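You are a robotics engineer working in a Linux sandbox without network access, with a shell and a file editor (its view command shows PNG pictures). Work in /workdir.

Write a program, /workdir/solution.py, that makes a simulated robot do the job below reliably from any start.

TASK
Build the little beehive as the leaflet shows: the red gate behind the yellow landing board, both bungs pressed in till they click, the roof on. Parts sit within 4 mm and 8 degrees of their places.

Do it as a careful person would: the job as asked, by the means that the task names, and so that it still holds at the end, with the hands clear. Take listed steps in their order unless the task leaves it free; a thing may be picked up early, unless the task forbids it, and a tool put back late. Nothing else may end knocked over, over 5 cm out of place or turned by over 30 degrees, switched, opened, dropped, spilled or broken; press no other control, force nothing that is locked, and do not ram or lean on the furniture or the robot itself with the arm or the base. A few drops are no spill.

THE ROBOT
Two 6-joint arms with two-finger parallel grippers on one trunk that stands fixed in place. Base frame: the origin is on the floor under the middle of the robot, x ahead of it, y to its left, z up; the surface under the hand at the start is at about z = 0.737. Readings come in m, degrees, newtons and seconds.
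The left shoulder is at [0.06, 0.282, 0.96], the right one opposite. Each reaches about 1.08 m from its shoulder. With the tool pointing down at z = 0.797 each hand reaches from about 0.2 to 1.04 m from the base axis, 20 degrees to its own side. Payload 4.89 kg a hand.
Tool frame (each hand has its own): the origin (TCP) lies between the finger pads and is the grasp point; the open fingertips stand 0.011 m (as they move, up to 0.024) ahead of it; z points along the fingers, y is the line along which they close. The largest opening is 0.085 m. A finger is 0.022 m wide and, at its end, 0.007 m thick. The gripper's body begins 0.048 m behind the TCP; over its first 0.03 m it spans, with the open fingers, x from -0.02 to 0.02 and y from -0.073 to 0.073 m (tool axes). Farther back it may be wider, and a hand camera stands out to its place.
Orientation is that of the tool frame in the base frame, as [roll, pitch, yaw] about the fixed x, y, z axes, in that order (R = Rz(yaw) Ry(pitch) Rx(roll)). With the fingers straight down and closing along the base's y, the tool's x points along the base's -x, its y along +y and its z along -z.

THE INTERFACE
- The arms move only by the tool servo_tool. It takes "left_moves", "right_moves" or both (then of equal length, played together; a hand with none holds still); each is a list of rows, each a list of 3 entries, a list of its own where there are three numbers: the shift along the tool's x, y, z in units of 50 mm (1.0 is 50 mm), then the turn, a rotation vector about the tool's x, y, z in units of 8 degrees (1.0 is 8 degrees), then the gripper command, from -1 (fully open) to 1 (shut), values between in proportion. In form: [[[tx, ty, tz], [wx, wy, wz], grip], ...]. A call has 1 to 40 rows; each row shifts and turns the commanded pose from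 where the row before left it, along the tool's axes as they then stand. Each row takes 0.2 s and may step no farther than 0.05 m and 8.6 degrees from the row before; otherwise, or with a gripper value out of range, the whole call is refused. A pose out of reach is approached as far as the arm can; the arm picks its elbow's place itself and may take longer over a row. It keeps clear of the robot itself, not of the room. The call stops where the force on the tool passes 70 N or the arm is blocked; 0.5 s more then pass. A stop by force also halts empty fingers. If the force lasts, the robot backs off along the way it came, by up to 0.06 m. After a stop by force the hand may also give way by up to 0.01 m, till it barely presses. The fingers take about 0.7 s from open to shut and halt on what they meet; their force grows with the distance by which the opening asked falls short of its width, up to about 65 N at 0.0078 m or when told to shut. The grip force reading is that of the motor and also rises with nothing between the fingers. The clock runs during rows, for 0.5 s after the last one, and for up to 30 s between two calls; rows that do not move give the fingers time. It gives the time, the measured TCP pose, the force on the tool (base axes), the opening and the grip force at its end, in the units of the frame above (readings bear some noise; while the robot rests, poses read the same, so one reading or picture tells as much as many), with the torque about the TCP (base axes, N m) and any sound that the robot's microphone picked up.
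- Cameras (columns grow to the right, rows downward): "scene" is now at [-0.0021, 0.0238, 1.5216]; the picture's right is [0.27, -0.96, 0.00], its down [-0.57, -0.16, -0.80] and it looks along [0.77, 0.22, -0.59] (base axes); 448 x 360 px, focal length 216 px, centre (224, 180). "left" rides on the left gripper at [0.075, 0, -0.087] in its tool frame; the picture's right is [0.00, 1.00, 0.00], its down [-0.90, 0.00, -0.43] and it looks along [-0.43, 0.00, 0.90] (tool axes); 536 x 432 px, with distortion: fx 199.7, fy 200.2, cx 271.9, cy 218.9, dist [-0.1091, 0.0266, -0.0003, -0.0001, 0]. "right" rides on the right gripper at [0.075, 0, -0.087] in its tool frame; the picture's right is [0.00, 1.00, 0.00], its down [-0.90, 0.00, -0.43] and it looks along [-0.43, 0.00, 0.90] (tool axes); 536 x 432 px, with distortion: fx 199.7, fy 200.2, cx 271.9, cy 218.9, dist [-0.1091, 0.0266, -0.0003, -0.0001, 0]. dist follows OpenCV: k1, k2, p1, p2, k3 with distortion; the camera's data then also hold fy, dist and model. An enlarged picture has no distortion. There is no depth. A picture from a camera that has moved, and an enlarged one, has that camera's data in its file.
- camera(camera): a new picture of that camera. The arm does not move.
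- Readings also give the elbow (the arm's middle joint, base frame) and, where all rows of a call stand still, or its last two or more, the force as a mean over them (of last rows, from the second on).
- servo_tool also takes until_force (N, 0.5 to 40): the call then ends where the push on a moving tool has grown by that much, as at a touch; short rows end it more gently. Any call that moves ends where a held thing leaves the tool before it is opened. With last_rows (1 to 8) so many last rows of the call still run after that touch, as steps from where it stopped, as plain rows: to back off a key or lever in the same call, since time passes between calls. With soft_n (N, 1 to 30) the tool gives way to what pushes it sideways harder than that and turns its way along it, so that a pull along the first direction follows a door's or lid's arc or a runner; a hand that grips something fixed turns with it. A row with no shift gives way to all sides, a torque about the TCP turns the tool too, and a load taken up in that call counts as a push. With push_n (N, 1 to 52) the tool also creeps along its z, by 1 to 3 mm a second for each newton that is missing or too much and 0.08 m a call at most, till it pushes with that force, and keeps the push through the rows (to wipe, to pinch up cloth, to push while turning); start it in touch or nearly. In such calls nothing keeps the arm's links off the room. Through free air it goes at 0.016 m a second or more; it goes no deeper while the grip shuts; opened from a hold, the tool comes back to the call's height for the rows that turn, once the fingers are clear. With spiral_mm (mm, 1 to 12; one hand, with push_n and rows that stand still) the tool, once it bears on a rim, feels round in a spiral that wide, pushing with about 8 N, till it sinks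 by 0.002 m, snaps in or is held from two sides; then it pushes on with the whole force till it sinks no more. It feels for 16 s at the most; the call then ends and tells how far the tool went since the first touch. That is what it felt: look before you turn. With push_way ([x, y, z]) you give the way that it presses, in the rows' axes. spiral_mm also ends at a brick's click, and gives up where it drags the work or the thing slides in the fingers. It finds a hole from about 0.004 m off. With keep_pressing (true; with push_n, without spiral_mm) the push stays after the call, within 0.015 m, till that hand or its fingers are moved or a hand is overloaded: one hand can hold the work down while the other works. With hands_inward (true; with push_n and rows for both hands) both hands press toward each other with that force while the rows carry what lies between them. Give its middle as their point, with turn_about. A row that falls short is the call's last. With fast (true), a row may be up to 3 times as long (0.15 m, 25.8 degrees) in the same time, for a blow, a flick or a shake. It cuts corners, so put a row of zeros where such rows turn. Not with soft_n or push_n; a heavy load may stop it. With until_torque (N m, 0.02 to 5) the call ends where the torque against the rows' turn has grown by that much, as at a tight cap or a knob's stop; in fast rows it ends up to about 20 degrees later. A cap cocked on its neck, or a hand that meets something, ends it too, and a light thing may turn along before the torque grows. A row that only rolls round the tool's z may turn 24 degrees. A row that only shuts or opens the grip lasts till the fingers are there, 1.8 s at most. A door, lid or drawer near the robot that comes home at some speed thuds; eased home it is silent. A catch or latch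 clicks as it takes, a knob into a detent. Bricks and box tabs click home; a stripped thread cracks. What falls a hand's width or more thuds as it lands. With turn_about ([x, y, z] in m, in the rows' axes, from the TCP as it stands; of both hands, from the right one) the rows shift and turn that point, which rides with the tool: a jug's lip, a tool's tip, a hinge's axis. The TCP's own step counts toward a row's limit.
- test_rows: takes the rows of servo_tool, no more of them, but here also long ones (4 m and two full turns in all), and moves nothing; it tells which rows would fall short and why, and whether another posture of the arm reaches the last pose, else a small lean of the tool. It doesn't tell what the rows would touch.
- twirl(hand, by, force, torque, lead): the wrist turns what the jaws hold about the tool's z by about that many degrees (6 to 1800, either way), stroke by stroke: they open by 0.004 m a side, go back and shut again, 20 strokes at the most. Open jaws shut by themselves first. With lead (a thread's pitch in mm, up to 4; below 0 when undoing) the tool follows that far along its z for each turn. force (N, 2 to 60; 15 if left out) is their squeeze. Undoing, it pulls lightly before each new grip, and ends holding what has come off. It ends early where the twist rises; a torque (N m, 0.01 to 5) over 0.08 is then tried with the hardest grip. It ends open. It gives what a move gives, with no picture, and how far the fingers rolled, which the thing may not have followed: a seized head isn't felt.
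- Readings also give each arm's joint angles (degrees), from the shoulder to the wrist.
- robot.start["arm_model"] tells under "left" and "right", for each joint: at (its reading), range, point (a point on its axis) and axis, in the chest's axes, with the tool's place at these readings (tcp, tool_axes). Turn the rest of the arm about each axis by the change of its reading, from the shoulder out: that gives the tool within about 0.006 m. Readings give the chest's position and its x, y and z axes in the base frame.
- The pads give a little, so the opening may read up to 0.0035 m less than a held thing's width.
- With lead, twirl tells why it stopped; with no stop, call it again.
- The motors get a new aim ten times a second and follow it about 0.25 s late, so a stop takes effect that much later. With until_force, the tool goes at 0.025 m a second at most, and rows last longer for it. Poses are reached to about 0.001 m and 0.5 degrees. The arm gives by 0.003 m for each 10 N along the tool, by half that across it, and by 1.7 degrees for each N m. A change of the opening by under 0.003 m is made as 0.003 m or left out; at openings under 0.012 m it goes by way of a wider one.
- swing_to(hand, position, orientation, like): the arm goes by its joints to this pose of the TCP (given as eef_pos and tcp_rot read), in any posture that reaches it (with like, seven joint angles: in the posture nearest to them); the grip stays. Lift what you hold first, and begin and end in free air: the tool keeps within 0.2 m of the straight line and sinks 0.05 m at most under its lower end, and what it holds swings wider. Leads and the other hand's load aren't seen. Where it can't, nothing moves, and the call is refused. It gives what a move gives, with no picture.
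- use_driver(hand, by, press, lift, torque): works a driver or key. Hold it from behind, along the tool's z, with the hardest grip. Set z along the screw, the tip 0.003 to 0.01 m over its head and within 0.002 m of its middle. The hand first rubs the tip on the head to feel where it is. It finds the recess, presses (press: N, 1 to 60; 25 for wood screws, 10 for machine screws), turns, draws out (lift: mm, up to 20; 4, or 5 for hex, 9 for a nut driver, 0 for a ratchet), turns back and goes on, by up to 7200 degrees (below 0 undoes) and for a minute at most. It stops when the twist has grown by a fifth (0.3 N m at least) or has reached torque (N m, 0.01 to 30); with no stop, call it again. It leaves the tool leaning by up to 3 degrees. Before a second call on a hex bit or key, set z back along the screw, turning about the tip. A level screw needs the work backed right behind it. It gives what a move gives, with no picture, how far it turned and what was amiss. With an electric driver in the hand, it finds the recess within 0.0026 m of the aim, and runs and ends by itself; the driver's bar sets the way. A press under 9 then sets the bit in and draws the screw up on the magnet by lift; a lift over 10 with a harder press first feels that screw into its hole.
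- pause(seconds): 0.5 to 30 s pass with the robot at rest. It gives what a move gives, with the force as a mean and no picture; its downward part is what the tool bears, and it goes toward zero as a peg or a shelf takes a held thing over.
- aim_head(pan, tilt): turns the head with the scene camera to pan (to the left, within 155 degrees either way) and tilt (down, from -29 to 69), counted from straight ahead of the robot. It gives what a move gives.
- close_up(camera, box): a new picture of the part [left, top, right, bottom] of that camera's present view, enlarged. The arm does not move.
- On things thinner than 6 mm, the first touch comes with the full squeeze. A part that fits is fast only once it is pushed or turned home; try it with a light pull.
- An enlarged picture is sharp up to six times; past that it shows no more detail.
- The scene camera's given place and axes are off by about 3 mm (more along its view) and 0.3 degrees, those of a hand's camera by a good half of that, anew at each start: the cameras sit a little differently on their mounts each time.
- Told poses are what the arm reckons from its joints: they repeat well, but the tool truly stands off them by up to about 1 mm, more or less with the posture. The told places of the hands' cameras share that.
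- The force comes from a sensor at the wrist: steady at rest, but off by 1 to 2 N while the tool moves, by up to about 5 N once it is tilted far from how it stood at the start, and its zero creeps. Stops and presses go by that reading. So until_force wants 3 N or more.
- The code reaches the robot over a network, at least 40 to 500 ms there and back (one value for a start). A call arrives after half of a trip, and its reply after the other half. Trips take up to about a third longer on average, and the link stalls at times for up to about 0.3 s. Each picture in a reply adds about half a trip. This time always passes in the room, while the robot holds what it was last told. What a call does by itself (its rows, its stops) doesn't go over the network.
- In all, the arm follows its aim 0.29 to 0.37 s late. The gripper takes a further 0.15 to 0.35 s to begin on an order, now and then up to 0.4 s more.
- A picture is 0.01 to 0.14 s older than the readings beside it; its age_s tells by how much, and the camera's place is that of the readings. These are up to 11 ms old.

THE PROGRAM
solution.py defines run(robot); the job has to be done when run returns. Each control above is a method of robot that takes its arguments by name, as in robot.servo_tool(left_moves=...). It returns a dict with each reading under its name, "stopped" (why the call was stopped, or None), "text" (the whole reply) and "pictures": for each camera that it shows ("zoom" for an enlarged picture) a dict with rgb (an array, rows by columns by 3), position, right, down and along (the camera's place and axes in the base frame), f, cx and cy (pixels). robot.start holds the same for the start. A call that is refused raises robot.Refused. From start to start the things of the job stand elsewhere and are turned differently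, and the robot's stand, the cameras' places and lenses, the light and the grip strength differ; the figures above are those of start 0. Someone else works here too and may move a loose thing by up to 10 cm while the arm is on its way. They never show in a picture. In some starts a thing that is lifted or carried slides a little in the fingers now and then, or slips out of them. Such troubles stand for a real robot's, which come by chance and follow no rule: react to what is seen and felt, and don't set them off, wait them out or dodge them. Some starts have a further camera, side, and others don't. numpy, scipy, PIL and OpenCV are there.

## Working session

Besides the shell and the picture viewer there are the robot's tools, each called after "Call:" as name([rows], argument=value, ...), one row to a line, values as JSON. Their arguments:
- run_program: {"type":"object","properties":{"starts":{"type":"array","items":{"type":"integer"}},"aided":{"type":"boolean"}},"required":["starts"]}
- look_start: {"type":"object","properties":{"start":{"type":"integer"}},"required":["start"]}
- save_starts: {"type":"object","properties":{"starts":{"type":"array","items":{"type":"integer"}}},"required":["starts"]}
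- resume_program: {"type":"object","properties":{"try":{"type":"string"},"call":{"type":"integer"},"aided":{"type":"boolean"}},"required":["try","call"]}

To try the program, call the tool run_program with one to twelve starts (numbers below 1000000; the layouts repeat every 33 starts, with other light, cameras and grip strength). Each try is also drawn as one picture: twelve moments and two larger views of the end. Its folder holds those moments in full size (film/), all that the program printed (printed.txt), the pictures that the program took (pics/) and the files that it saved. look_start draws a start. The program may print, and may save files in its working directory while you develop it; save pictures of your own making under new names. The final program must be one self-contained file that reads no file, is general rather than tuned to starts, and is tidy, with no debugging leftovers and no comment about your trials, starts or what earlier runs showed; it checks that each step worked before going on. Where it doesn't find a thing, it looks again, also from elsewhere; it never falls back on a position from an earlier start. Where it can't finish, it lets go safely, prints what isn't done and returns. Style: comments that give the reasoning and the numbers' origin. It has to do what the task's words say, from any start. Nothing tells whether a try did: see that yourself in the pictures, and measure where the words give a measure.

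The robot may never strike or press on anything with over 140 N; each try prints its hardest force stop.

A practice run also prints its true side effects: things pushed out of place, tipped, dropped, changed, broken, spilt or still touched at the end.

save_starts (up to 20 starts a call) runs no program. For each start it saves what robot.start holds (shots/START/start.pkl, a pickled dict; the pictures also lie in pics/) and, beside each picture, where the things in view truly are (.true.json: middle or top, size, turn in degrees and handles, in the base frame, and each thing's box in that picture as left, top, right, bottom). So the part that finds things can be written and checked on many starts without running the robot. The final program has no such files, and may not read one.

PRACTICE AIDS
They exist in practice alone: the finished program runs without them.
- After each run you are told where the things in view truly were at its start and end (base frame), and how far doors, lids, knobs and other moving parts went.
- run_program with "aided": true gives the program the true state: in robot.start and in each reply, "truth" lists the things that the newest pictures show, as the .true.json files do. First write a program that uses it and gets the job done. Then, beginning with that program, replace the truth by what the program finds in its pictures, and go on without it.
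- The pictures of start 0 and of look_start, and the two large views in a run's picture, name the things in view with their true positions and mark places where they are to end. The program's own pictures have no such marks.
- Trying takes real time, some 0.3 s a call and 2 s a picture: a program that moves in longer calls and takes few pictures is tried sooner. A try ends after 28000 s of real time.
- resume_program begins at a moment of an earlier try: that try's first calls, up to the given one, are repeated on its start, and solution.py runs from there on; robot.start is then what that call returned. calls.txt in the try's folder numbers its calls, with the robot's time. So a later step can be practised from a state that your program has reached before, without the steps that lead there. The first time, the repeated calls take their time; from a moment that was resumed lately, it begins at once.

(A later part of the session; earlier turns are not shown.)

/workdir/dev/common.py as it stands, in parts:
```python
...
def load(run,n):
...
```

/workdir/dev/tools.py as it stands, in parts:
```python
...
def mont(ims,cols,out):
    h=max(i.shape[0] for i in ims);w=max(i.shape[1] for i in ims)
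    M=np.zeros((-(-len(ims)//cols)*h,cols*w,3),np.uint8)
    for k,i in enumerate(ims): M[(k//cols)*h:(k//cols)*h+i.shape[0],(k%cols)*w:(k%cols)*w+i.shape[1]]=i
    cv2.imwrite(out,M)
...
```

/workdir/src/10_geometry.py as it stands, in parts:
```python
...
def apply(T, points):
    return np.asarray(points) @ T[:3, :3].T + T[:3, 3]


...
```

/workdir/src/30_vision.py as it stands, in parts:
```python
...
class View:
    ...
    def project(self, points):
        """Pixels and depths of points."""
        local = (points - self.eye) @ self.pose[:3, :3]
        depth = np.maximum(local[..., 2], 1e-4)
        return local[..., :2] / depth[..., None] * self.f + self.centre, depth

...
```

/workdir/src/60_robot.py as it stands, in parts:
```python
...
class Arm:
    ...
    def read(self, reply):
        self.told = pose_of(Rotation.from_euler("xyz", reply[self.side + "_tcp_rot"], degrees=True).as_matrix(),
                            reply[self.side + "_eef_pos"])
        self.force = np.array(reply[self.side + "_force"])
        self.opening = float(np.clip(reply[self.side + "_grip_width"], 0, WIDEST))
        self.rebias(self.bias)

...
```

```bash
cd /workdir && cat src/80_planner.py src/90_job.py
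```

```text
# ----------------------------------------------------------------------------
# Planning: ways through the air, grasps, and hand-overs
# ----------------------------------------------------------------------------

STAND_OFF = 50 * MM  # a grasp is looked at and approached from this far back
HOVER = 30 * MM  # a part is brought this far above its guides; the posts' pins take 12 mm of that
LET_GO = 3 * MM  # between the frames the fingers have room to open only this much

Grip = collections.namedtuple("Grip", "arm grasp width")  # grasp: the tool's pose in the part's frame


class Planner:
    def __init__(self, body, room):
        self.body, self.room, self.rng = body, room, room.rng

    # --- ways ---

    def gaps(self, arm, poses):
        """For each tool pose, the room that the arm and its load have."""
        other = self.body.other(arm)
        blocks = blocks_of(self.room.obstacles([arm.held]) + [other.hand()] + other.limbs())
        gaps = arm.linkage.gaps(poses, max(arm.opening, arm.asked), blocks)
        return np.minimum(gaps, shape_gaps(arm.held.shape, poses @ arm.hold, blocks)) if arm.held else gaps

    def way(self, arm, target):
        """Tool poses, one for each row, on a free way to the target; None if none is found."""
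        linkage = arm.linkage
        first, last = linkage.stances(np.array([arm.pose, target]))
        longest = max(linkage.LONGEST, np.hypot(*first[1:3]), np.hypot(*last[1:3]))

        def raised(stance, by):
            stance = stance + [0, 0, by, 0, 0, 0]
            stance[1] = min(stance[1], np.sqrt(max(longest ** 2 - stance[2] ** 2, 0.04)))
            return stance

        lifts = sorted(itertools.product((0, 0.04, 0.1, 0.2), repeat=2), key=sum)
        options = [[raised(first, a), raised(last, b)] for a, b in lifts]
        for _ in range(40):
            via = (first + last) / 2 + self.rng.normal([0, -0.08, 0.1, 0, 0, 0], [0.3, 0.1, 0.1, 0.3, 0.3, 0.5])
            if linkage.allows(via):
                options.append([raised(first, self.rng.uniform(0, 0.1)), via, raised(last, self.rng.uniform(0, 0.1))])
        best, best_room = None, 6 * MM
        for vias in options:
            stances, runs, angles = self._sample(linkage, [first, *vias, last])
            gaps = self.gaps(arm, linkage.poses(stances))
            # Near its ends a way may be as tight as they are, if it leads away from there.
            gone = np.r_[0, np.cumsum(runs + np.radians(angles) * 0.1)]
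            excused = gaps >= np.minimum(gaps[0] + 0.25 * gone, gaps[-1] + 0.25 * (gone[-1] - gone)) - 3 * MM
            room = np.where(excused, FAR, gaps).min()
            if room > best_room:
                # The arm rounds corners by a third of a row's length, so rows are short where room is.
                strides = np.clip(np.minimum(gaps[1:], gaps[:-1]), 10 * MM, 42 * MM)
                rows = np.r_[0, np.cumsum(np.maximum(runs, angles / 7.5 * 42 * MM) / strides + 1e-9)]
                times = np.linspace(0, rows[-1], int(np.ceil(rows[-1])) + 1)[1:]
                best = linkage.poses(np.stack([np.interp(times, rows, column) for column in stances.T], 1))
                best_room = room
            if best_room > 25 * MM:
                break
        return best

    @staticmethod
    def _sample(linkage, corners):
        """Stances about 15 mm or 5 degrees apart along the corners, with the metres and degrees between them."""
        stances = [corners[0]]
        for a, b in zip(corners, corners[1:]):
            count = int(np.ceil(np.linalg.norm((b - a) / [0.02, 0.015, 0.015, 0.06, 0.06, 0.09])))
            stances += list(np.linspace(a, b, count + 1)[1:])
        stances = np.array(stances + [corners[-1]])
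        poses = linkage.poses(stances)
        steps = inverse(poses[:-1]) @ poses[1:]
        return stances, np.linalg.norm(steps[:, :3, 3], axis=1), np.degrees(Rotation.from_matrix(steps[:, :3, :3]).magnitude())

    def viewpoints(self, arm, point, distance, slopes=(60, 45, 75, 30)):
        """Free tool poses from which the hand's camera sees a point past its fingers, the best first."""
        toward = point - arm.linkage.base
        ahead = np.degrees(np.arctan2(toward[1], toward[0]))
        poses = np.array([shift(*point) @ turn("z", ahead + aside) @ turn("y", 90 + slope) @ shift(z=-distance * farther)
                          @ shift(*-arm.camera.mount[:3, 3])
                          for farther in (1, 1.3, 1.7) for slope in slopes for aside in (0, -30, 30, -60, 60)])
        poses = poses[arm.linkage.reaches(poses, 10 * MM)]
        return poses[self.gaps(arm, poses) > 40 * MM] if len(poses) else poses

    # --- grasps ---

    def openings(self, part, grasps, widths, things):
        """For each grasp: the opening that leaves the fingers most room on their way in, and that room."""
        poses = part.pose @ grasps
        around, with_part = blocks_of(things), blocks_of([part, *things])
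        openings, rooms = np.zeros(len(poses)), np.zeros(len(poses))
        for width in np.unique(widths):
            rows = np.flatnonzero(widths == width)
            rows = rows[shape_gaps(hand_shape(round(width / MM)), poses[rows], around, MM) > 0.5 * MM]
            for extra in (24, 14, 8, 5, 3):
                rows = rows[rooms[rows] < (extra / 2 - 0.3) * MM]
                opening = min(width + extra * MM, WIDEST)
                gaps = np.min([shape_gaps(hand_shape(round(opening / MM)), poses[rows] @ shift(z=-back), with_part, 7 * MM)
                               for back in (0, STAND_OFF / 3, STAND_OFF)], axis=0)
                better = gaps > rooms[rows] + 0.3 * MM
                openings[rows[better]], rooms[rows[better]] = opening, gaps[better]
        return openings, rooms

    def lift_for(self, part):
        """How far a part has to go straight up to be clear of what it stands in."""
        around = [t.corners[:, 2].max() for t in self.room.group(part.carrier, [part])] if part.carrier else [0]
        return max(max(around) - part.corners[:, 2].min(), 10 * MM) + 15 * MM

    def pickups(self, part):
        """For each arm, the cost of each of the kind's grasps for taking the part where it is."""
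        kind, things = part.kind, self.room.obstacles([part])
        poses = part.pose @ kind.grasps
        stops = np.array([poses, poses @ shift(z=-STAND_OFF), shift(z=self.lift_for(part)) @ poses])
        costs = {arm: self._reach_costs(arm, stops, blocks_of(things)) for arm in self.body.arms}
        rows = np.isfinite(list(costs.values())).any(0)
        rooms = np.zeros(len(poses))
        rooms[rows] = self.openings(part, kind.grasps[rows], kind.widths[rows], things)[1]
        return {arm: np.where(rooms > MM, cost + 1.5 * ramp(rooms, 5 * MM, MM), np.inf) for arm, cost in costs.items()}

    @staticmethod
    def _reach_costs(arm, stops, blocks, spare=4 * MM):
        """For each column of tool poses: infinite if the arm cannot take them all, and more near its limits."""
        linkage = arm.linkage
        stances = linkage.stances(stops)
        costs = np.where(linkage.allows(stances, spare).all(0), 0.6 * ~linkage.allows(stances, 15 * MM).all(0), np.inf)
        rows = np.flatnonzero(np.isfinite(costs))
        costs[rows[linkage.link_gaps(stops[0, rows], blocks) < 5 * MM]] = np.inf
        return costs

    @staticmethod
    def drops(poses, widths, blocks):
        """For each tool pose at a seat: how far above it the fingers have room to let go (infinite if over 10 mm)."""
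        drops = np.full(len(poses), np.inf)
        for width in np.unique(widths):
            rows, hand = np.flatnonzero(widths == width), hand_shape(round((width + LET_GO) / MM))
            for drop in np.arange(10, 0, -1.5) * MM:
                rows = rows[shape_gaps(hand, shift(z=drop) @ poses[rows], blocks, MM) > 0.3 * MM]
                drops[rows] = drop
        return drops

    def landings(self, part, grasps, widths, arms, spare=4 * MM):
        """For each arm and grasp: (the cost of putting the part in so, the part's turn, its drop)."""
        kind, blocks = part.kind, blocks_of(self.room.obstacles([part]))
        costs, drops = [], []
        for angle in kind.turns:
            poses = part.seat() @ turn("z", angle) @ grasps
            stops = np.array([poses, shift(z=kind.travel + HOVER) @ poses])
            reach = np.array([self._reach_costs(arm, stops, blocks, spare) for arm in arms])
            rows = np.isfinite(reach).any(0)
            drops.append(np.full(len(poses), np.inf))
            drops[-1][rows] = self.drops(poses[rows], widths[rows], blocks)
            costs.append(reach + 0.15 * drops[-1] / MM + kind.blindness(grasps))
        best = np.argmin(costs, axis=0)
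        return {arm: (np.min(costs, axis=0)[i], np.take(kind.turns, best[i]), np.array(drops)[best[i], np.arange(len(grasps))])
                for i, arm in enumerate(arms)}

    def landing(self, arm):
        """(turn, drop) with which the arm can put in what it holds as it holds it, or None."""
        cost, angle, drop = self.landings(arm.held, inverse(arm.hold)[None], np.array([arm.width]), [arm], -4 * MM)[arm]
        return (angle[0], drop[0]) if np.isfinite(cost[0]) else None

    # --- hand-overs ---

    def route(self, part):
        """The cheapest series of up to three grips, on alternate arms, that takes the part to its seat."""
        kind, arms = part.kind, self.body.arms
        grasps, widths, costs = kind.grasps, kind.widths, kind.costs
        lands = {arm: found[0] for arm, found in self.landings(part, grasps, widths, arms).items()}
        if part.carrier in arms:  # the present hold is one more grasp, and the only one to begin with
            grasps = np.concatenate([grasps, inverse(part.carrier.hold)[None]])
            widths, costs = np.r_[widths, part.carrier.width], np.r_[costs, 0]
            lands = {arm: np.r_[lands[arm], np.inf] for arm in arms}
            takes = {arm: np.r_[np.full(len(kind.costs), np.inf), 0 if arm is part.carrier else np.inf] for arm in arms}
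        else:
            takes = self.pickups(part)
        least = [(lands[arm] + costs).min() for arm in arms]
        passing = 3.0  # the cost of a hand-over
        queue = []  # (least total cost, unfinished, cost so far, ((arm, grasp), ...))

        def offer(cost, chain):
            side, index = chain[-1]
            onward = min(least[1 - side], passing + least[side] if len(chain) == 1 else np.inf)
            for unfinished, total in enumerate((cost + lands[arms[side]][index], cost + passing + onward)):
                if np.isfinite(total) and len(chain) + unfinished <= 3:
                    heapq.heappush(queue, (total, unfinished, cost, chain))

        for side, index in np.argwhere(np.isfinite([takes[arm] for arm in arms])):
            offer(takes[arms[side]][index] + costs[index], ((side, index),))
        done = set()
        for _ in range(3000):
            if not queue:
                break
            _, unfinished, cost, chain = heapq.heappop(queue)
            grips = [Grip(arms[side], grasps[index], widths[index]) for side, index in chain]
            if (unfinished and chain[-1] in done) or (len(chain) > 1 and self.meeting(part, *grips[-2:]) is None):
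                continue
            if not unfinished:
                note('route', part.name, round(cost, 2), [(g.arm.side, describe(g.grasp)) for g in grips])  #D
                return grips
            done.add(chain[-1])
            rooms = self._room_between_hands(grips[-1], kind)
            for index in np.flatnonzero(rooms > 7 * MM):
                offer(cost + passing + costs[index] + ramp(rooms[index], 15 * MM, 7 * MM), chain + ((1 - chain[-1][0], index),))
        return None

    @staticmethod
    def taking_opening(width):
        return min(width + 18 * MM, WIDEST)

    def _room_between_hands(self, grip, kind):
        """For each of the kind's grasps, the gap between that hand and the one that holds the part."""
        blocks = blocks_of([Thing("hand", hand_shape(round(opening / MM)), grip.grasp @ shift(z=-back))
                            for opening, back in ((grip.width, 0), (self.taking_opening(grip.width), 0),
                                                  (self.taking_opening(grip.width), STAND_OFF))])
        rooms = np.full(len(kind.grasps), 15 * MM)
        for width, back in itertools.product(np.unique(kind.widths), (0, STAND_OFF)):
            rows = (kind.widths == width) & (rooms > 7 * MM)
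            hand = hand_shape(round(self.taking_opening(width) / MM))
            rooms[rows] = np.minimum(rooms[rows], shape_gaps(hand, kind.grasps[rows] @ shift(z=-back), blocks, 15 * MM))
        return rooms

    def meeting(self, part, giver, taker):
        """A pose of the part in which both arms can hold it, each from its own side; None if there is none."""
        left, right = (apply(grip.grasp, (0, 0, -Linkage.TOOL)) for grip in sorted((giver, taker), key=lambda g: -g.arm.outward))
        across = unit(left - right)
        upward = (left + right) / 2 - part.shape.middle + 0.01 * UP
        upward = unit(upward - across * (upward @ across))
        facing = pose_of(np.array([np.cross(across, upward), across, upward]), 0) @ shift(*-part.shape.middle)
        poses = shift(z=self.room.table.height) @ MEETINGS @ facing
        for grip, back in itertools.product((giver, taker), (0, STAND_OFF)):
            poses = poses[grip.arm.linkage.reaches(poses @ grip.grasp @ shift(z=-back), 15 * MM)]
        things = self.room.obstacles([part])
        for pose in poses[:12]:
            tool = pose @ giver.grasp
            giving = [Thing("hand", hand_shape(round(giver.width / MM)), tool)] + giver.arm.limbs(tool)
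            taking = np.array([pose @ taker.grasp, pose @ taker.grasp @ shift(z=-STAND_OFF)])
            if (taker.arm.linkage.link_gaps(taking, blocks_of(giving)).min() > 25 * MM
                    and taker.arm.linkage.gaps(taking, taker.width, blocks_of(things + giving[1:])).min() > 25 * MM
                    and giver.arm.linkage.gaps(tool[None], giver.width, blocks_of(things))[0] > 25 * MM
                    and shape_gaps(part.shape, pose[None], blocks_of(things))[0] > 25 * MM):
                return pose
        return None


# Places for hand-overs, above the table's near half: the plainest come first.
MEETINGS = np.array([shift(0.6, 0.05, 0.3) @ turn("z", yaw) @ turn("x", roll) @ turn("y", pitch)
                     for yaw, roll, pitch in sorted(itertools.product((0, -25, 25), (0, -25, 25), (0, -25, -50, -80, 25)),
                                                    key=np.linalg.norm)])


# ----------------------------------------------------------------------------
# The job
# ----------------------------------------------------------------------------

HANGING = FLOOR_TOP + 114  # a 12 mm bar in a notch whose bottom is 102 mm up the wall
ROOF_SEAT = 120

# The leaflet's steps: (part, its pose in the hive, the parts that guide it there)
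STEPS = ([("end wall", place(i * 114, 0, FLOOR_TOP), ["hive floor"]) for i in SIGNS]
         + [("plain long wall", place(0, 61, FLOOR_TOP), ["hive floor"]),
            ("numbered long wall", place(0, -61, FLOOR_TOP), ["hive floor"]),
            ("gate", place(GATE_X, -68.5, FLOOR_TOP), ["numbered long wall"])]
         + [(name, place(x, 0, HANGING), ["plain long wall", "numbered long wall"])
            for name, x in zip(["frame"] * 5 + ["excluder", "feeder"], [*FRAME_NOTCHES, EXCLUDER_NOTCH, FEEDER_NOTCH])]
         + [("crown board", place(z=POST_TOP), ["hive floor"])]
         + [("bung", place(i * BUNG_X, 0, POST_TOP + CROWN_TOP - 7), ["crown board"]) for i in SIGNS]
         + [("roof", place(z=ROOF_SEAT), ["hive floor"])])


class Job:
    def __init__(self, robot):
        self.body = Body(robot)
        self.room = Room(self.body)
        self.planner = Planner(self.body, self.room)
        self.done = 0  # steps of the leaflet

    def build(self):
        self.survey()
        for step in STEPS:
            self.put_in(*step)
            self.done += 1

    # --- moving about ---

    def travel(self, arm, target):
        poses = self.planner.way(arm, target)
        if poses is None:
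            raise Setback(f"the {arm.side} arm has no free way")
        stopped = arm.follow(poses, rest=1)
        if stopped or apart(arm.pose, target)[0] > 8 * MM:
            raise Setback(f"the {arm.side} arm fell short ({stopped})")

    def park(self, arm):
        if apart(arm.pose, arm.parking)[0] > 20 * MM:
            self.travel(arm, arm.parking)

    def watch(self, arm, point, distance, **options):
        """Bring a hand's camera to where it sees a point. Returns whether there is such a place."""
        for pose in self.planner.viewpoints(arm, point, distance, **options)[:3]:
            if self.planner.way(arm, pose) is not None:
                self.travel(arm, pose)
                return True
        return False

    # --- finding the things ---

    def survey(self):
        room = self.room
        for arm in self.body.arms:
            arm.asked = 60 * MM  # at this opening the camera sees the pads best
            arm.follow(line(arm.pose, arm.parking, 40 * MM), rest=3)
            arm.calibrate_camera(room.rng)
        overview = room.overview()
        room.table = Table(overview, 0.74)  # the height told for the top, good to a centimetre or so
        room.take_stock([overview])
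        left, right = self.body.arms
        marks = [(left, room.named("crown board")[0]), (left, room.floor), (right, room.wall_rack)]
        sightings = []
        for arm, base, far in [(arm, base, self.body.head.look(base.corners)) for arm, base in marks if base in room.known()]:
            self.park(self.body.other(arm))
            if self.watch(arm, base.middle, 0.3):
                near = arm.camera.look(base.corners)
                if room.measure_height(base, near):
                    sightings.append((base, near, far))
        if not sightings:
            raise Setback("the kit was not found")
        room.calibrate_head(*map(list, zip(*sightings)))
        room.unseen = set(room.everything)
        for arm in self.body.arms:
            self.park(arm)
        overview = room.overview()
        room.table = Table(overview, room.table.height)
        room.take_stock([overview])

    # --- one part ---

    def put_in(self, name, home, guides):
        room = self.room
        part = next(part for part in room.named(name) if part.carrier is not room.floor)
        part.home, part.anchors = home, [thing for thing in room.everything if thing.name in guides]
        note('=====', self.done, name)  #D
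        while part.carrier not in self.body.arms or self.planner.landing(part.carrier) is None:
            grips = self.planner.route(part)
            if grips is None:
                raise Setback(f"no arm can bring the {name} to its place")
            if part.carrier in self.body.arms:
                self.hand_over(part, *grips[:2])
            else:
                self.pick(part, grips[0])
        arm = part.carrier
        self.lower(arm)
        self.let_go(arm)
        if name == "bung":
            self.press(arm, part)

    def pick(self, part, grip):
        arm, room = grip.arm, self.room

        def opening():
            found = self.planner.openings(part, grip.grasp[None], np.array([grip.width]), room.obstacles([part]))
            if found[1][0] < 0.5 * MM or not arm.linkage.reaches(part.pose @ grip.grasp, -4 * MM):
                raise Setback(f"the {part.name} cannot be taken as planned")
            return found[0][0]

        self.park(self.body.other(arm))
        arm.asked = opening()
        self.travel(arm, part.pose @ grip.grasp @ shift(z=-STAND_OFF))
        room.study([arm], part, part.carrier, part.corners, LOOSE if part.carrier or part.fallen else STANDING)
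        if abs(opening() - arm.asked) > 2.9 * MM:
            arm.set_fingers(opening())
        lift = self.planner.lift_for(part)
        self.close_on(part, grip)
        arm.take(part, grip.grasp)
        if arm.glide(shift(z=lift) @ arm.pose, until_force=12):
            raise Setback(f"the {part.name} caught on something")

    def close_on(self, part, grip):
        """From the stand-off, put the fingers round the part and shut them."""
        arm, target = grip.arm, part.pose @ grip.grasp
        start, opening = target @ shift(z=-STAND_OFF), arm.asked
        near = target @ shift(z=-32 * MM)  # no grasp is as deep as this
        arm.glide(near, until_force=6)
        arm.settle(near, [(0, 0, 20 * MM)], 0.6 * MM)
        arm.glide(target, until_force=5)
        if apart(arm.pose, target)[0] < 3 * MM:
            arm.set_fingers(0)
            if -3.5 * MM < arm.opening - grip.width < 2 * MM:
                return
            arm.set_fingers(opening)
        arm.glide(start)
        raise Setback(f"the fingers missed the {part.name}")

    def hand_over(self, part, giving, taking):
        giver, taker = giving.arm, taking.arm
        self.travel(giver, self.planner.meeting(part, giving, taking) @ giving.grasp)
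        taker.asked = self.planner.taking_opening(taking.width)
        self.travel(taker, part.pose @ taking.grasp @ shift(z=-STAND_OFF))
        self.room.study([taker, giver], part, None, part.corners)
        self.close_on(part, taking)
        giver.held = None
        taker.take(part, taking.grasp)
        giver.set_fingers(self.planner.taking_opening(giving.width))
        giver.glide(giver.pose @ shift(z=-STAND_OFF))
        self.park(giver)

    def lower(self, arm):
        """Bring the held part over its seat, line it up by eye, and let it down its guides."""
        part, kind = arm.held, arm.held.kind
        angle, drop = self.planner.landing(arm)

        def tool(height):
            return shift(z=height) @ part.seat() @ turn("z", angle) @ inverse(arm.hold)

        def look():
            self.room.study([arm], part, self.room.floor, np.vstack([part.corners, part.surroundings()]))

        self.travel(arm, tool(kind.travel + HOVER))
        look()
        arm.follow([*line(arm.pose, tool(kind.travel + 18 * MM), 10 * MM), tool(kind.travel + 5 * MM)], rest=1, until_force=5)
        for attempt in range(4):
            look()
            feet = apply(arm.hold, kind.shape.corners[kind.shape.corners[:, 2] < kind.shape.low[2] + MM])
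            arm.settle(tool(kind.travel + 4 * MM), feet, 0.25 * MM)
            note('off at entry', six(step_between(shift(z=kind.travel + 4 * MM), inverse(part.seat() @ turn("z", angle)) @ part.pose, UP * (kind.shape.low[2] + kind.travel + 4 * MM))))  #D
            heights = [kind.travel + 4 * MM]
            while heights[-1] > drop:  # 7 mm a second where it may meet an edge: the stop then comes within 8 N
                careful = any(-3 * MM < heights[-1] - narrow < 7 * MM for narrow in (*kind.narrows, 0))
                heights.append(max(drop, heights[-1] - (1.4 if careful else 5) * MM))
            arm.follow([tool(height) for height in heights[1:]], until_force=5)
            height = arm.pose[2, 3] - tool(0)[2, 3]
            note('lowered to', round(height / MM, 1), 'drop', drop / MM)  #D
            if height < drop + 2.5 * MM:
                part.pose = part.pose @ turn("z", -angle)
                return
            arm.glide(shift(z=kind.travel + 5 * MM - height) @ arm.pose, 8 * MM)
        raise Setback(f"the {part.name} does not go in")

    def let_go(self, arm):
        part, arm.held = arm.held, None
        part.carrier, part.fallen, part.pose = self.room.floor, False, part.seat()
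        arm.set_fingers(arm.width + LET_GO)
        arm.glide(shift(z=45 * MM) @ arm.pose, 8 * MM)
        self.room.study([arm], part, self.room.floor, part.corners)
        note('seated', six(step_between(part.home, inverse(self.room.floor.pose) @ part.pose, apply(part.home, part.shape.middle))))  #D

    def press(self, arm, part):
        arm.set_fingers(0)
        top = apply(part.pose, (0, 0, part.shape.high[2]))
        target = pose_of(arm.pose[:3, :3], top) @ shift(z=-tip_reach(0))
        arm.glide(shift(z=5 * MM) @ target)
        arm.glide(shift(z=-5 * MM) @ target, 1.5 * MM, until_force=4)
        for force in (15, 30, 50):
            arm.follow([], rest=8, push_n=force, push_way=(-UP @ arm.told[:3, :3]).tolist())
        arm.glide(shift(z=45 * MM) @ target)
        self.room.study([arm], part, self.room.floor, part.corners)
        note('pressed', six(step_between(part.home, inverse(self.room.floor.pose) @ part.pose, apply(part.home, part.shape.middle))))  #D


def run(robot):
    job = Job(robot)
    try:
        job.build()
    except Setback as why:
        print("stopped:", why)
```

```bash
cd /workdir && cat dev/debug.py dev/common.py dev/faces.py dev/show.py dev/build.py dev/ed.py; ls runs; nproc; free -g
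```

```text
import time as _time, pickle as _pickle
np.set_printoptions(precision=2,suppress=True,linewidth=200)
_LOG=[None,0,0,_time.process_time(),0.0]
def note(*a):
    if _LOG[0] is None:_LOG[0]=open('log.txt','w')
    print(f'[{_LOG[4]:.0f}|{_time.process_time()-_LOG[3]:.0f}]',*a,file=_LOG[0]);_LOG[0].flush()
def six(s): return '('+' '.join(f'{v*1000:.1f}' for v in s[:3])+' | '+' '.join(f'{v:.2f}' for v in np.degrees(s[3:]))+')'
def describe(G): return 'tcp '+' '.join(f'{v*1000:.0f}' for v in G[:3,3])+' z '+' '.join(f'{v:.1f}' for v in G[:3,2])+' x '+' '.join(f'{v:.0f}' for v in G[:3,0])
def moved(arm,poses,n,options,r):
    _LOG[4]=r['t']
    extra=[l for l in r['text'].split('\n') if l and not l.startswith(('t:','left_','right_','chest','head','stops so'))]
    err=six(step_between(poses[-1],arm.pose,arm.pose[:3,3])) if len(poses) else ''
    note('  mv',arm.side[0],n,{k:v for k,v in options.items() if k!='push_way'} or '',(arm.pose[:3,3]*1000).round(1),err,'F',arm.force,'w',round(arm.opening*1000,1),r['stopped'] or '',' / '.join(extra)[:300])
def _draw(view,things):
    im=np.ascontiguousarray(view.rgb[:,:,::-1].astype(np.uint8))
    for o in outlines(things,[view],()):
        m,tr=o.match(0.0007)
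        for p,n,b,t in zip(o.pixels,o.normals,o.border,tr):
            if b:
                d=np.array([n[1],-n[0]])*1.5
                cv2.line(im,tuple(((p-d)*16).astype(int).tolist()),tuple(((p+d)*16).astype(int).tolist()),(0,255,0) if t>0.25 else (255,0,255),1,cv2.LINE_AA,4)
    return im
def snap(name,views,things):
    _LOG[1]+=1
    D=dict(views=[dict(rgb=cv2.imencode('.png',v.rgb.astype(np.uint8))[1],f=v.f,cx=v.centre[0]+.5,cy=v.centre[1]+.5,pose=v.pose,told=v.told,doubt=v.doubt,arms=getattr(v,'arms',None),own=getattr(v,'own',None)) for v in views],
      things=[(t.name,t.pose,getattr(t.carrier,'name',getattr(t.carrier,'side',None)),getattr(t,'before',None)) for t in things])
    _pickle.dump(D,open(f's{_LOG[1]:03d}.pkl','wb'))
    note('snap',_LOG[1],name)
    return _LOG[1]
def studied(room,arms,part,base,views,shares,cov):
    P=part.pose;foot=apply(P,(0,0,part.shape.low[2]))
    J=np.zeros((6,len(cov)))
    def jac(piv):
        A=np.eye(6);r=foot-piv;A[:3,3:]=-np.array([[0,-r[2],r[1]],[r[2],0,-r[0]],[-r[1],r[0],0]]);return A
    J[:,:6]=jac(part.middle)
    if base:J[:,6:12]=-jac(base.middle)
    R=np.kron(np.eye(2),P[:3,:3].T);sd=np.sqrt(np.diag(R@J@cov@J.T@R.T))
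    o=[]
    for a,v in zip(arms,views):
        if a.held is part:o+=['dhold',six(step_between(a.hold,inverse(v.pose@inverse(a.camera.mount))@P,np.zeros(3)))]
    if not o:o=['dpart',six(step_between(part.before,P,part.middle))]
    if base:o+=['dbase',six(step_between(base.before,base.pose,base.middle))]
    snap(' '.join(['study',part.name,str(np.array(shares)),'sd',six(sd),*o,'view',six(step_between(views[0].told,views[0].pose,views[0].eye))]),views,room.known())
import sys,json,glob,time,pickle;sys.path.insert(0,'/workdir/dev')
from tools import *
for f in sorted(glob.glob('/workdir/src/*.py')):exec(compile(open(f).read(),f,'exec'))
LK=[Linkage([0.06,0.42,0.96]),Linkage([0.06,-0.42,0.96])]
def parts_of(arms,own=None):
    out=[]
    for i,(P,w) in enumerate(arms):
        out.append(Thing('hand',hand_shape(round(w/MM)),P))
        if i!=own: out+=[Thing("link", rod_shape(round(np.linalg.norm(b - a) / MM), round(r / MM)),pose_of(frame_along(b - a), a)) for a,b,r in LK[i].links(P)]
    return out
def view_of(d,doubt=None,own=None): return View(d,d['pose'].copy(),spread(.1,.1,.01,.01) if doubt is None else doubt,parts_of(d['arms'],own))
def truth(s):
    T={}
    for t in json.load(open(f'/workdir/shots/{s}/pics/000_scene.true.json'))['things']:T.setdefault(t['name'],[]).append(t)
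    return T
def data(s): return pickle.load(open(sorted(glob.glob(f'/workdir/runs/00[78]_start{s}/data.pkl'))[-1],'rb'))['views']
exec(open('/workdir/dev/debug.py').read());_LOG[0]=sys.stdout
def snap(*a):pass
@functools.lru_cache(None)
def shape_named(n):
    return {'hive floor':floor_shape,'wall rack':wall_rack_shape,'frame rack':frame_rack_shape,"gate's stand":stand_shape,'leaflet':leaflet_shape,'end wall':end_wall_shape,'plain long wall':lambda:long_wall_shape(False),'numbered long wall':lambda:long_wall_shape(True),'gate':gate_shape,'frame':frame_shape,'excluder':excluder_shape,'feeder':feeder_shape,'crown board':crown_shape,'bung':bung_shape,'roof':roof_shape,'fingertips':lambda:fingertips_shape(0.06)}[n]()
def load(run,n):
    D=pickle.load(open(glob.glob(f'/workdir/runs/{run}')[0]+f'/s{int(n):03d}.pkl','rb'));V=[]
    for d in D['views']:
        v=View(dict(d,rgb=cv2.imdecode(d['rgb'],1)),d['pose'],d['doubt'],parts_of(d['arms'],d['own']));v.told=d['told'];v.arms=d['arms'];v.own=d['own'];V.append(v)
    T=[]
    for n,P,c,b in D['things']:
        t=Thing(n,shape_named(n),P);t.cname=c;t.before=b;T.append(t)
    return V,T
def faces(things,views,others,sym=(0,1)):
    # joint solve: face offsets + per-view pose
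    keys={};rows=[]
    for vi,v in enumerate(views):
      for ti,t in enumerate(things):
        for o in outlines([t],[v],others):
            m,tr=o.match(0.0008);s=t.shape
            for k,i in enumerate(o.index):
                if tr[k]<0.15 or s.kinds[i] in(SMOOTH,):continue
                na,nb=s.normals_a[i],s.normals_b[i];pl=t.pose[:3,:3].T@o.plane[k]
                c=np.linalg.lstsq(np.c_[na,nb],pl,rcond=None)[0];ent=[]
                for n,cc in((na,c[0]),(nb,c[1])):
                    if s.kinds[i]==RIM and n is nb:
                        big=abs(s.points[i][1])<0.03
                        ent+=[(keys.setdefault((t.name,'hole r',big),len(keys)),cc)]+[(keys.setdefault((t.name,'hole'+'xy'[a],big),len(keys)),cc*n[a]*np.sign(s.points[i][a])) for a in((0,) if big else(0,1))];continue
                    d=n@s.points[i];nn=n.copy()
                    for a in sym:
                        if s.points[i][a]<0: nn[a]*=-1
                    a=np.abs(nn).argmax()
                    key=(t.name,'-+'[int(nn[a]>0)]+'xyz'[a],round(d*1000*np.sign(nn[a]),1)) if abs(nn[a])>0.9999 else (t.name,str(nn.round(2)+0),round(d*1000,1))
                    if t.name=='bung' and a<2:key=(t.name,'r',round(d*1000))
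                    ent.append((keys.setdefault(key,len(keys)),cc))
                rows.append((vi,ti,o.rates(things[0].middle)[k],ent,m[k],tr[k]*o.weights[k]/((0.4/o.scale[k])**2+1e-8)))
    K=len(keys);nv=len(views);N=K+6*nv+6*len(things)
    A=np.zeros((len(rows),N));b=np.zeros(len(rows));w=b.copy()
    for r,(vi,ti,J,ent,m,ww) in enumerate(rows):
        for k,c in ent:A[r,k]+=c
        A[r,K+6*vi:K+6*vi+6]=J;A[r,K+6*(nv+ti):K+6*(nv+ti)+6]=J;b[r]=m;w[r]=ww
    pr=np.r_[np.full(K,1e-3),np.tile(spread(.5,.5,.1,.1),nv),np.tile(spread(2,2,1,1),len(things))];ww=w
    for it in range(6):
        x=np.linalg.solve(A.T@(A*ww[:,None])+np.diag(pr**-2.),A.T@(ww*b));ww=w/(1+((A@x-b)/0.0003)**2)
        pr[:K]=np.maximum(np.abs(x[:K]),0.0002)*1.5
    last=None
    for key,k in sorted(keys.items()):
        n=(np.abs(A[:,k])>0.3).sum()
        if n>=4 and abs(x[k])>TH:
            if key[0]!=last:print('\n',key[0],end=': ');last=key[0]
            v=x[k]*1000
            print(f"{key[1]}{key[2]}->{key[2]+(-v if key[1][0]=='-' or key[1]=='hole r' else v):.2f}({n})",end=' ')
TH=0.00017
exec(open('/workdir/dev/common.py').read())
# show.py run cols n n n
ims=[]
for n in sys.argv[3:]:
    V,T=load(sys.argv[1],n.rstrip('r'))
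    for v in V:
        im=_draw(v,[] if n.endswith('r') else T);cv2.putText(im,n,(3,14),0,0.5,(0,255,255));ims.append(im)
mont(ims,int(sys.argv[2]),'/workdir/tmp/m.png')
import sys,glob
# build.py [final] [extra files...] : src/*.py (+ debug helpers) -> solution.py
s=''.join(open(f).read() for f in sorted(glob.glob('/workdir/src/*.py')))
if sys.argv[1:2]==['final']: s=''.join(l for l in s.splitlines(True) if not l.rstrip().endswith('#D'))
else:
    for f in ['/workdir/dev/debug.py']+sys.argv[1:]: s+='\n\n'+open(f).read()
open('/workdir/solution.py','w').write(s)
compile(s,'solution.py','exec')
print(len(s.splitlines()),'lines')
class Ed:
    def __init__(s,f): s.f='/workdir/src/'+f+'.py';s.s=open(s.f).read()
    def r(s,a,b,n=None):
        assert a in s.s,('missing',a)
        if n: assert s.s.count(a)==n,('count',s.s.count(a),a)
        s.s=s.s.replace(a,b);open(s.f,'w').write(s.s);return s
    def between(s,a,b,new):
        i=s.s.index(a);j=s.s.index(b,i+1) if b else len(s.s)
        s.s=s.s[:i]+new+s.s[j:];open(s.f,'w').write(s.s);return s
002_start0
003_start14
003_start19
003_start2
003_start3
003_start6
003_start7
004_start16
005_start12
006_start16
007_start0
007_start3
008_start1
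008_start10
008_start14
008_start15
008_start17
008_start19
008_start2
008_start5
008_start7
008_start9
009_start16
2
               total        used        free      shared  buff/cache   available
Mem:               3           0           3           0           0           3
Swap:              0           0           0
```

```bash
cd /workdir && sed 's/ *The joints allow.*//; s/joints allow a turn.*//' runs/009_start16/log.txt | sed -n '/===== 3/,$p' | cut -c1-230 | head -120
```

```text
[176|20] ===== 3 numbered long wall
[176|20] route numbered long wall 0.26 [('left', 'tcp -47 0 114 z 0.3 -0.0 -1.0 x -1 0 -0')]
[180|20]   mv l 13  [ 542.2 -130.1  905.4] (-0.3 -0.0 1.7 | -0.02 0.00 0.19) F [-0.4  0.  -0.1] w 34.0  left 
[180|20] lock wall rack [0.9]
[180|20] lock numbered long wall [0.86, 0.84]
[180|20] snap 17 study numbered long wall [0.85 0.91] sd (0.1 0.1 0.1 | 0.09 0.06 0.04) dpart (-0.2 0.2 0.2 | -0.02 0.01 -0.05) dbase (-0.1 0.2 -0.0 | 0.00 0.02 -0.03) view (0.1 -0.1 -0.9 | -0.19 0.08 -0.03)
[183|20]   mv l 3 {'until_force': 6} [ 542.2 -134.5  886.6] (0.3 -0.0 0.1 | -0.12 0.10 -0.41) F [ 0.  -0.2  0.2] w 34.0  left 
[185|20]   mv l 4 {'until_force': 5} [ 540.8 -143.1  855.3] (-0.1 -0.4 -0.3 | -0.12 0.10 0.09) F [-0.2 -0.3  0.1] w 34.0  left 
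[187|20]   mv l 3  [ 540.8 -143.   855.4]  F [-0.4  0.   0.3] w 10.0  left 
[189|20]   mv l 4 {'until_force': 12} [ 540.4 -143.2  886.7] (-0.4 -0.2 0.3 | 0.10 -0.01 -0.00) F [-0.2 -0.4 -1.4] w 10.0  left 
[193|20]   mv l 15  [ 662.2  144.4 1010.3] (-0.1 1.1 -0.0 | -0.26 -0.12 0.20) F [ 0.1 -0.5 -1.4] w 10.0  left 
[193|20] lock hive floor [0.89, 0.89]
[193|20] lock numbered long wall [0.91]
[193|21] snap 18 study numbered long wall [0.92 0.89] sd (0.1 0.1 0.1 | 0.07 0.04 0.04) dhold (0.3 -0.1 -0.4 | -0.11 0.13 0.10) dbase (-0.1 0.0 0.1 | -0.00 -0.02 -0.06) view (-0.4 0.1 -0.9 | -0.09 0.07 -0.02)
[196|21]   mv l 4 {'until_force': 5} [662.1 142.6 985. ] (-0.2 -0.4 -0.1 | -0.03 -0.15 0.16) F [ 0.  -0.6 -0.9] w 10.0  left 
[196|21] lock hive floor [0.89, 0.88]
[196|21] lock numbered long wall [0.9, 0.89]
[196|21] snap 19 study numbered long wall [0.9  0.89] sd (0.1 0.1 0.1 | 0.07 0.05 0.04) dhold (0.1 0.0 -0.0 | -0.01 -0.03 -0.05) dbase (0.0 0.2 0.1 | -0.01 -0.01 -0.01) view (-0.4 -0.0 -1.1 | -0.04 0.02 -0.00)
[199|21]   mv l 2  [662.3 143.1 983.9] (-0.1 0.1 -0.3 | 0.08 0.30 -0.29) F [-0.3 -0.2 -1.3] w 10.0  left 
[200|21]   mv l 2  [662.1 142.9 984.1] (-0.3 -0.1 -0.1 | 0.19 -0.18 0.24) F [-0.3 -0.1 -1.1] w 10.0  left 
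[201|21]   mv l 2  [662.9 143.1 984.6] (0.5 0.1 0.4 | -0.11 0.11 -0.24) F [-0.2 -0.5 -1.6] w 10.0  left 
[202|21]   mv l 2  [662.9 143.  984.1] (0.5 -0.0 -0.1 | -0.11 0.11 -0.24) F [ 0.  -0.7 -1.8] w 10.0  left 
[202|21] off at entry (0.3 -0.0 -0.0 | -0.11 -0.11 -0.24)
[209|21]   mv l 31 {'until_force': 5} [662.  143.8 865.6] (-0.4 0.8 -0.1 | -0.01 0.11 0.26) F [ 0.2 -0.8 -1.5] w 10.0  left 
[209|21] lowered to 0.9 drop 1.0
[211|21]   mv l 3  [662.  143.9 865.7]  F [ 0.2 -0.6 -0.4] w 13.3  left 
[213|21]   mv l 7  [661.9 143.7 910.9] (-0.1 -0.2 0.2 | 0.00 -0.00 -0.00) F [ 0.1 -0.2 -0.4] w 13.3  left 
[213|22] lock hive floor [0.9]
[213|22] lock numbered long wall [0.92]
[213|22] snap 20 study numbered long wall [0.92 0.9 ] sd (0.1 0.1 0.1 | 0.07 0.05 0.03) dpart (-0.5 0.8 0.7 | 0.14 0.00 0.21) dbase (-0.2 -0.1 0.1 | -0.00 -0.01 0.08) view (-0.3 -0.0 -0.8 | -0.07 0.14 0.00)
[213|22] seated (-1.0 -0.3 0.7 | -0.01 0.15 0.13)
[213|22] ===== 4 gate
[213|22] route gate 1.24 [('left', 'tcp 0 -15 93 z 0.0 -0.0 -1.0 x 0 -1 0')]
[218|22]   mv l 17  [551.2  59.6 883.1] (-0.4 -0.8 -1.3 | 0.05 -0.05 0.09) F [-0.1  0.7 -0.3] w 36.3  left 
[218|22] lock gate's stand [0.92]
[218|22] lock gate [0.85, 0.84]
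[218|22] snap 21 study gate [0.86 0.92] sd (0.2 0.6 0.5 | 0.55 0.16 0.29) dpart (0.9 0.2 -0.5 | 0.20 -0.95 -0.38) dbase (1.0 0.2 -0.1 | -0.00 -0.00 -0.35) view (-0.2 -0.1 -0.2 | 0.04 -0.08 0.12)
[221|22]   mv l 3 {'until_force': 6} [551.5  60.8 865.7] (0.3 0.4 -0.1 | 0.00 0.08 0.09) F [-0.6  0.  -0.1] w 36.3  left 
[223|22]   mv l 4 {'until_force': 5} [552.1  60.8 833.9] (0.4 0.3 0.1 | 0.00 0.08 0.09) F [0.4 0.1 0.1] w 36.3  left 
[225|22]   mv l 3  [552.   60.8 833.8]  F [-0.1 -0.8  0.2] w 11.8  left 
[228|22]   mv l 4 {'until_force': 12} [551.9  60.7 877.4] (-0.1 -0.1 0.3 | 0.00 0.00 0.00) F [-0.6 -0.5 -0.6] w 11.8  left 
[230|22]   mv l 9  [639.7 136.7 933.8] (0.4 0.1 -0.8 | 0.13 0.05 -0.12) F [-0.4  0.  -0.2] w 11.8  left 
[230|22] lock hive floor [0.93]
[230|22] lock gate [0.91]
[230|22] snap 22 study gate [0.91 0.95] sd (0.1 0.2 0.3 | 0.13 0.13 0.32) dhold (-2.9 0.5 -1.6 | 0.57 2.73 0.12) dbase (-0.1 -0.2 0.0 | 0.00 -0.01 -0.05) view (-0.3 0.1 -0.5 | -0.09 -0.08 0.08)
[233|22]   mv l 4 {'until_force': 5} [636.2 135.3 907.8] (-0.2 -0.6 0.1 | -0.22 0.24 -0.27) F [-0.6 -0.5 -0.2] w 11.8  left 
[233|23] lock hive floor [0.92]
[233|23] lock gate [0.9, 0.89]
[233|23] snap 23 study gate [0.9  0.92] sd (0.1 0.2 0.4 | 0.14 0.14 0.32) dhold (0.2 0.0 -0.3 | -0.07 -0.04 0.13) dbase (-0.1 -0.0 -0.0 | -0.00 -0.01 0.01) view (0.1 0.1 -0.4 | -0.03 0.04 0.11)
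[236|23]   mv l 2  [636.7 135.4 906.8] (0.2 -0.5 0.4 | -0.04 -0.21 0.13) F [ 0.  -0.5 -0.2] w 11.8  left 
[237|23]   mv l 2  [636.5 136.6 906.7] (0.0 0.7 0.3 | -0.05 0.29 0.13) F [-0.3  0.1  0. ] w 11.8  left 
[238|23]   mv l 2  [636.5 135.3 905.9] (0.0 -0.6 -0.5 | -0.04 -0.21 0.13) F [ 0.   0.2 -0.3] w 11.8  left 
[239|23]   mv l 2  [636.4 136.4 906.9] (-0.1 0.5 0.5 | -0.04 -0.21 -0.37) F [-0.1 -0.4  0.1] w 11.8  left 
[239|23] off at entry (-0.4 0.2 0.5 | 0.21 -0.05 -0.37)
[243|23]   mv l 20 {'until_force': 5} [637.2 135.9 862.2] (0.9 -0.1 18.8 | 0.44 0.40 0.05) F [-1.  -0.2 -0.2] w 11.8 stopped in row 15 (left hand): the force on the tool changed by as much as was asked; the commanded pose now lies
[243|23] lowered to 19.8 drop 1.0
[245|23]   mv l 7  [636.7 135.9 907.4] (-0.5 -0.0 -0.0 | 0.00 0.00 0.10) F [-0.4 -0.2 -0.5] w 11.8  left 
[245|23] lock hive floor [0.9]
[245|23] lock gate [0.88, 0.87]
[245|23] snap 24 study gate [0.89 0.91] sd (0.1 0.2 0.4 | 0.14 0.14 0.34) dhold (-0.1 0.0 0.2 | -0.09 0.03 0.08) dbase (-0.5 0.3 0.1 | -0.01 -0.02 0.14) view (-0.1 0.3 -0.7 | -0.09 0.03 0.04)
[248|23]   mv l 2  [636.3 136.1 906.6] (0.4 -0.0 0.0 | 0.05 -0.17 0.04) F [-0.3 -0.1 -0.7] w 11.8  left 
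[249|23]   mv l 2  [635.1 135.9 906.5] (-0.8 -0.2 -0.1 | 0.05 -0.17 0.04) F [-0.2 -0.4 -0.6] w 11.8  left 
[250|23]   mv l 2  [636.3 136.2 906.3] (0.4 0.1 -0.3 | -0.46 0.32 0.02) F [-0.2  0.  -0.2] w 11.8  left 
[251|23]   mv l 2  [636.2 136.  906.3] (0.3 -0.1 -0.3 | 0.05 -0.17 0.04) F [-0.5 -0.2 -0.4] w 11.8  left 
[251|23] off at entry (0.1 0.6 -0.2 | 0.17 0.05 0.04)
[255|23]   mv l 20 {'until_force': 5} [636.4 136.8 865.7] (0.5 0.7 22.1 | 0.05 0.03 -0.16) F [ 2.4 -0.7 -2. ] w 11.8 stopped in row 15 (left hand): the force on the tool changed by as much as was asked; the commanded pose now lies
[255|23] lowered to 23.1 drop 1.0
[257|23]   mv l 7  [635.1 136.9 908.1] (-1.3 0.1 0.5 | -0.00 0.10 -0.00) F [-0.6  0.1 -0.6] w 11.8  left 
[257|23] lock hive floor [0.94]
[257|23] lock gate [0.9, 0.89]
[257|24] snap 25 study gate [0.9  0.93] sd (0.1 0.2 0.4 | 0.14 0.14 0.32) dhold (0.1 -0.0 -0.2 | -0.01 -0.01 -0.10) dbase (-1.0 0.4 0.0 | 0.02 -0.02 0.09) view (-0.2 0.1 -0.6 | -0.00 -0.04 0.03)
[259|24]   mv l 2  [635.3 136.5 906.1] (0.6 0.1 -0.3 | 0.09 0.06 -0.22) F [-0.6 -0.2 -1. ] w 11.8  left 
[260|24]   mv l 2  [634.4 136.6 906.3] (-0.3 0.2 -0.1 | 0.09 0.06 0.28) F [-0.6 -0.3 -0.8] w 11.8  left 
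[262|24]   mv l 2  [634.3 136.6 906.9] (-0.4 0.2 0.5 | 0.09 0.06 0.18) F [-0.5 -0.4 -0.8] w 11.8  left 
[263|24]   mv l 2  [635.6 136.  905.9] (0.9 -0.4 -0.5 | -0.40 -0.05 -0.25) F [-0.5 -0.5 -0.4] w 11.8  left 
[263|24] off at entry (1.1 1.0 -0.5 | 0.04 -0.40 -0.25)
[266|24]   mv l 20 {'until_force': 5} [634.4 136.7 874.6] (-0.5 0.3 31.2 | 0.11 -0.44 -0.22) F [ 0.8 -0.7 -1. ] w 11.8 stopped in row 13 (left hand): the force on the tool changed by as much as was asked; the commanded pose now li
[266|24] lowered to 32.2 drop 1.0
[268|24]   mv l 6  [634.3 136.7 908.1] (-0.1 0.0 0.7 | -0.11 0.30 0.09) F [-0.1  0.  -0.5] w 11.8  left 
[268|24] lock hive floor [0.93]
[268|24] lock gate [0.9]
[268|24] snap 26 study gate [0.9  0.93] sd (0.1 0.2 0.4 | 0.13 0.14 0.33) dhold (-0.1 0.0 0.0 | -0.03 0.07 -0.03) dbase (-0.0 0.1 -0.1 | 0.01 0.01 0.11) view (-0.3 0.1 -0.5 | -0.03 -0.06 0.02)
[270|24]   mv l 2  [634.2 136.6 906.2] (-0.1 0.3 -0.2 | -0.02 -0.07 0.29) F [-0.1  0.  -0.3] w 11.8  left 
[272|24]   mv l 2  [634.  136.6 907. ] (-0.3 0.3 0.6 | 0.47 0.04 -0.28) F [ 0.  -0.2 -0.5] w 11.8  left 
[273|24]   mv l 2  [634.4 136.1 906.4] (0.1 -0.2 -0.0 | -0.12 -0.07 0.29) F [-0.1  0.2 -0.1] w 11.8  left 
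[274|24]   mv l 2  [634.4 136.1 906.4] (0.1 -0.2 -0.0 | -0.12 -0.07 -0.21) F [ 0.1 -0.1 -0.4] w 11.8  left 
[274|24] off at entry (0.4 0.2 0.0 | 0.07 -0.13 -0.21)
[278|24]   mv l 20 {'until_force': 5} [634.8 136.9 862.1] (0.5 0.6 18.7 | -0.12 -0.07 -0.21) F [ 0.7  0.  -0.7] w 11.8 stopped in row 15 (left hand): the force on the tool changed by as much as was asked; the commanded pose now li
[278|24] lowered to 19.7 drop 1.0
[280|24]   mv l 7  [634.  136.7 907.5] (-0.8 -0.2 0.1 | 0.10 0.00 0.10) F [-0.6 -0.1 -0.4] w 11.8  left 
```

```bash
cd /workdir && ls runs/009_start16 runs/009_start16/film | head -60; tail -5 runs/009_start16/calls.txt | cut -c1-400; cat runs/009_start16/printed.txt
```

```text
runs/009_start16:
calls.txt
film
film.png
log.txt
pics
printed.txt
s001.pkl
s002.pkl
s003.pkl
s004.pkl
s005.pkl
s006.pkl
s007.pkl
s008.pkl
s009.pkl
s010.pkl
s011.pkl
s012.pkl
s013.pkl
s014.pkl
s015.pkl
s016.pkl
s017.pkl
s018.pkl
s019.pkl
s020.pkl
s021.pkl
s022.pkl
s023.pkl
s024.pkl
s025.pkl
s026.pkl
solution.py

runs/009_start16/film:
00_0s.png
01_21s.png
02_46s.png
03_60s.png
04_79s.png
05_100s.png
06_125s.png
07_153s.png
08_183s.png
09_209s.png
10_246s.png
11_280s.png
154 271.5 s servo_tool
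155 272.7 s servo_tool
156 273.9 s servo_tool
157 277.7 s servo_tool
158 279.9 s servo_tool
stopped: the gate does not go in
```

```bash
cd /workdir && cat dev/tools.py && cat > /tmp/a.py <<'E'
exec(open('/workdir/dev/common.py').read())
ims=[]
for n in (21,22):
    V,T=load('009_start16',n)
    g=[t for t in T if t.name=='gate'][0]
    for v in V:
        im=np.ascontiguousarray(v.rgb[:,:,::-1].astype(np.uint8))
        p=v.project(apply(g.pose,(0,-0.005,0.075)))[0].astype(int)
        r=110 if v.own is not None else 55
        x0,y0=max(p[0]-r,0),max(p[1]-r,0)
        c=im[y0:y0+2*r,x0:x0+2*r]
        c=np.clip((c/255.)**0.7*300,0,255).astype(np.uint8)
        ims.append(cv2.resize(c,(550,550),interpolation=cv2.INTER_CUBIC))
mont(ims,2,'/workdir/tmp/m.png')
E
python3 /tmp/a.py
```

```text
import numpy as np, cv2
np.set_printoptions(precision=2,suppress=True,linewidth=170)
def draw(S,view,things,others=(),sc=2,tol=0.0007):
    im=cv2.resize(view.rgb[:,:,::-1].astype(np.uint8),None,fx=sc,fy=sc,interpolation=cv2.INTER_CUBIC)
    for o in S['outlines']([t for t in things if t.pose is not None],[view],others):
        m,tr=o.match(tol)
        for p,n,b,t in zip(o.pixels,o.normals,o.border,tr):
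            c=(p+0.5)*sc-0.5;d=np.array([n[1],-n[0]])*2
            col=((0,255,0) if b else (255,255,0)) if t>0.25 else ((255,0,255) if b else (255,0,0))
            cv2.line(im,tuple(((c-d)*16).astype(int).tolist()),tuple(((c+d)*16).astype(int).tolist()),col,1,cv2.LINE_AA,4)
    return im
def mont(ims,cols,out):
    h=max(i.shape[0] for i in ims);w=max(i.shape[1] for i in ims)
    M=np.zeros((-(-len(ims)//cols)*h,cols*w,3),np.uint8)
    for k,i in enumerate(ims): M[(k//cols)*h:(k//cols)*h+i.shape[0],(k%cols)*w:(k%cols)*w+i.shape[1]]=i
    cv2.imwrite(out,M)
def ortho(view,T,xr,yr,ppm=6,grid=10):
    # T: plane frame (x,y in plane); ranges in mm
    xs=np.arange(xr[0],xr[1],1/ppm);ys=np.arange(yr[1],yr[0],-1/ppm)
    X,Y=np.meshgrid(xs,ys);P=np.stack([X,Y,0*X],-1)*0.001@T[:3,:3].T+T[:3,3]
    px=view.project(P)[0].astype(np.float32)
    im=cv2.remap(view.rgb[:,:,::-1].astype(np.uint8),px[...,0],px[...,1],cv2.INTER_CUBIC)
    ov=im.copy()
    for x in range(int(np.ceil(xr[0]/grid))*grid,int(xr[1]),grid):
        u=int(round((x-xr[0])*ppm));cv2.line(ov,(u,0),(u,im.shape[0]),(255,255,255),1);cv2.putText(im,str(x),(u+1,10),0,0.35,(0,255,255));cv2.putText(ov,str(x),(u+1,10),0,0.35,(0,255,255))
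    for y in range(int(np.ceil(yr[0]/grid))*grid,int(yr[1]),grid):
        v=int(round((yr[1]-y)*ppm));cv2.line(ov,(0,v),(im.shape[1],v),(255,255,255),1);cv2.putText(im,str(y),(0,v-1),0,0.35,(0,255,255));cv2.putText(ov,str(y),(0,v-1),0,0.35,(0,255,255))
    return cv2.addWeighted(im,0.7,ov,0.3,0)
def campose(p):
    T=np.eye(4);R=np.c_[p['right'],p['down'],p['along']];u,_,vt=np.linalg.svd(R);T[:3,:3]=u@vt;T[:3,3]=p['position'];return T
```

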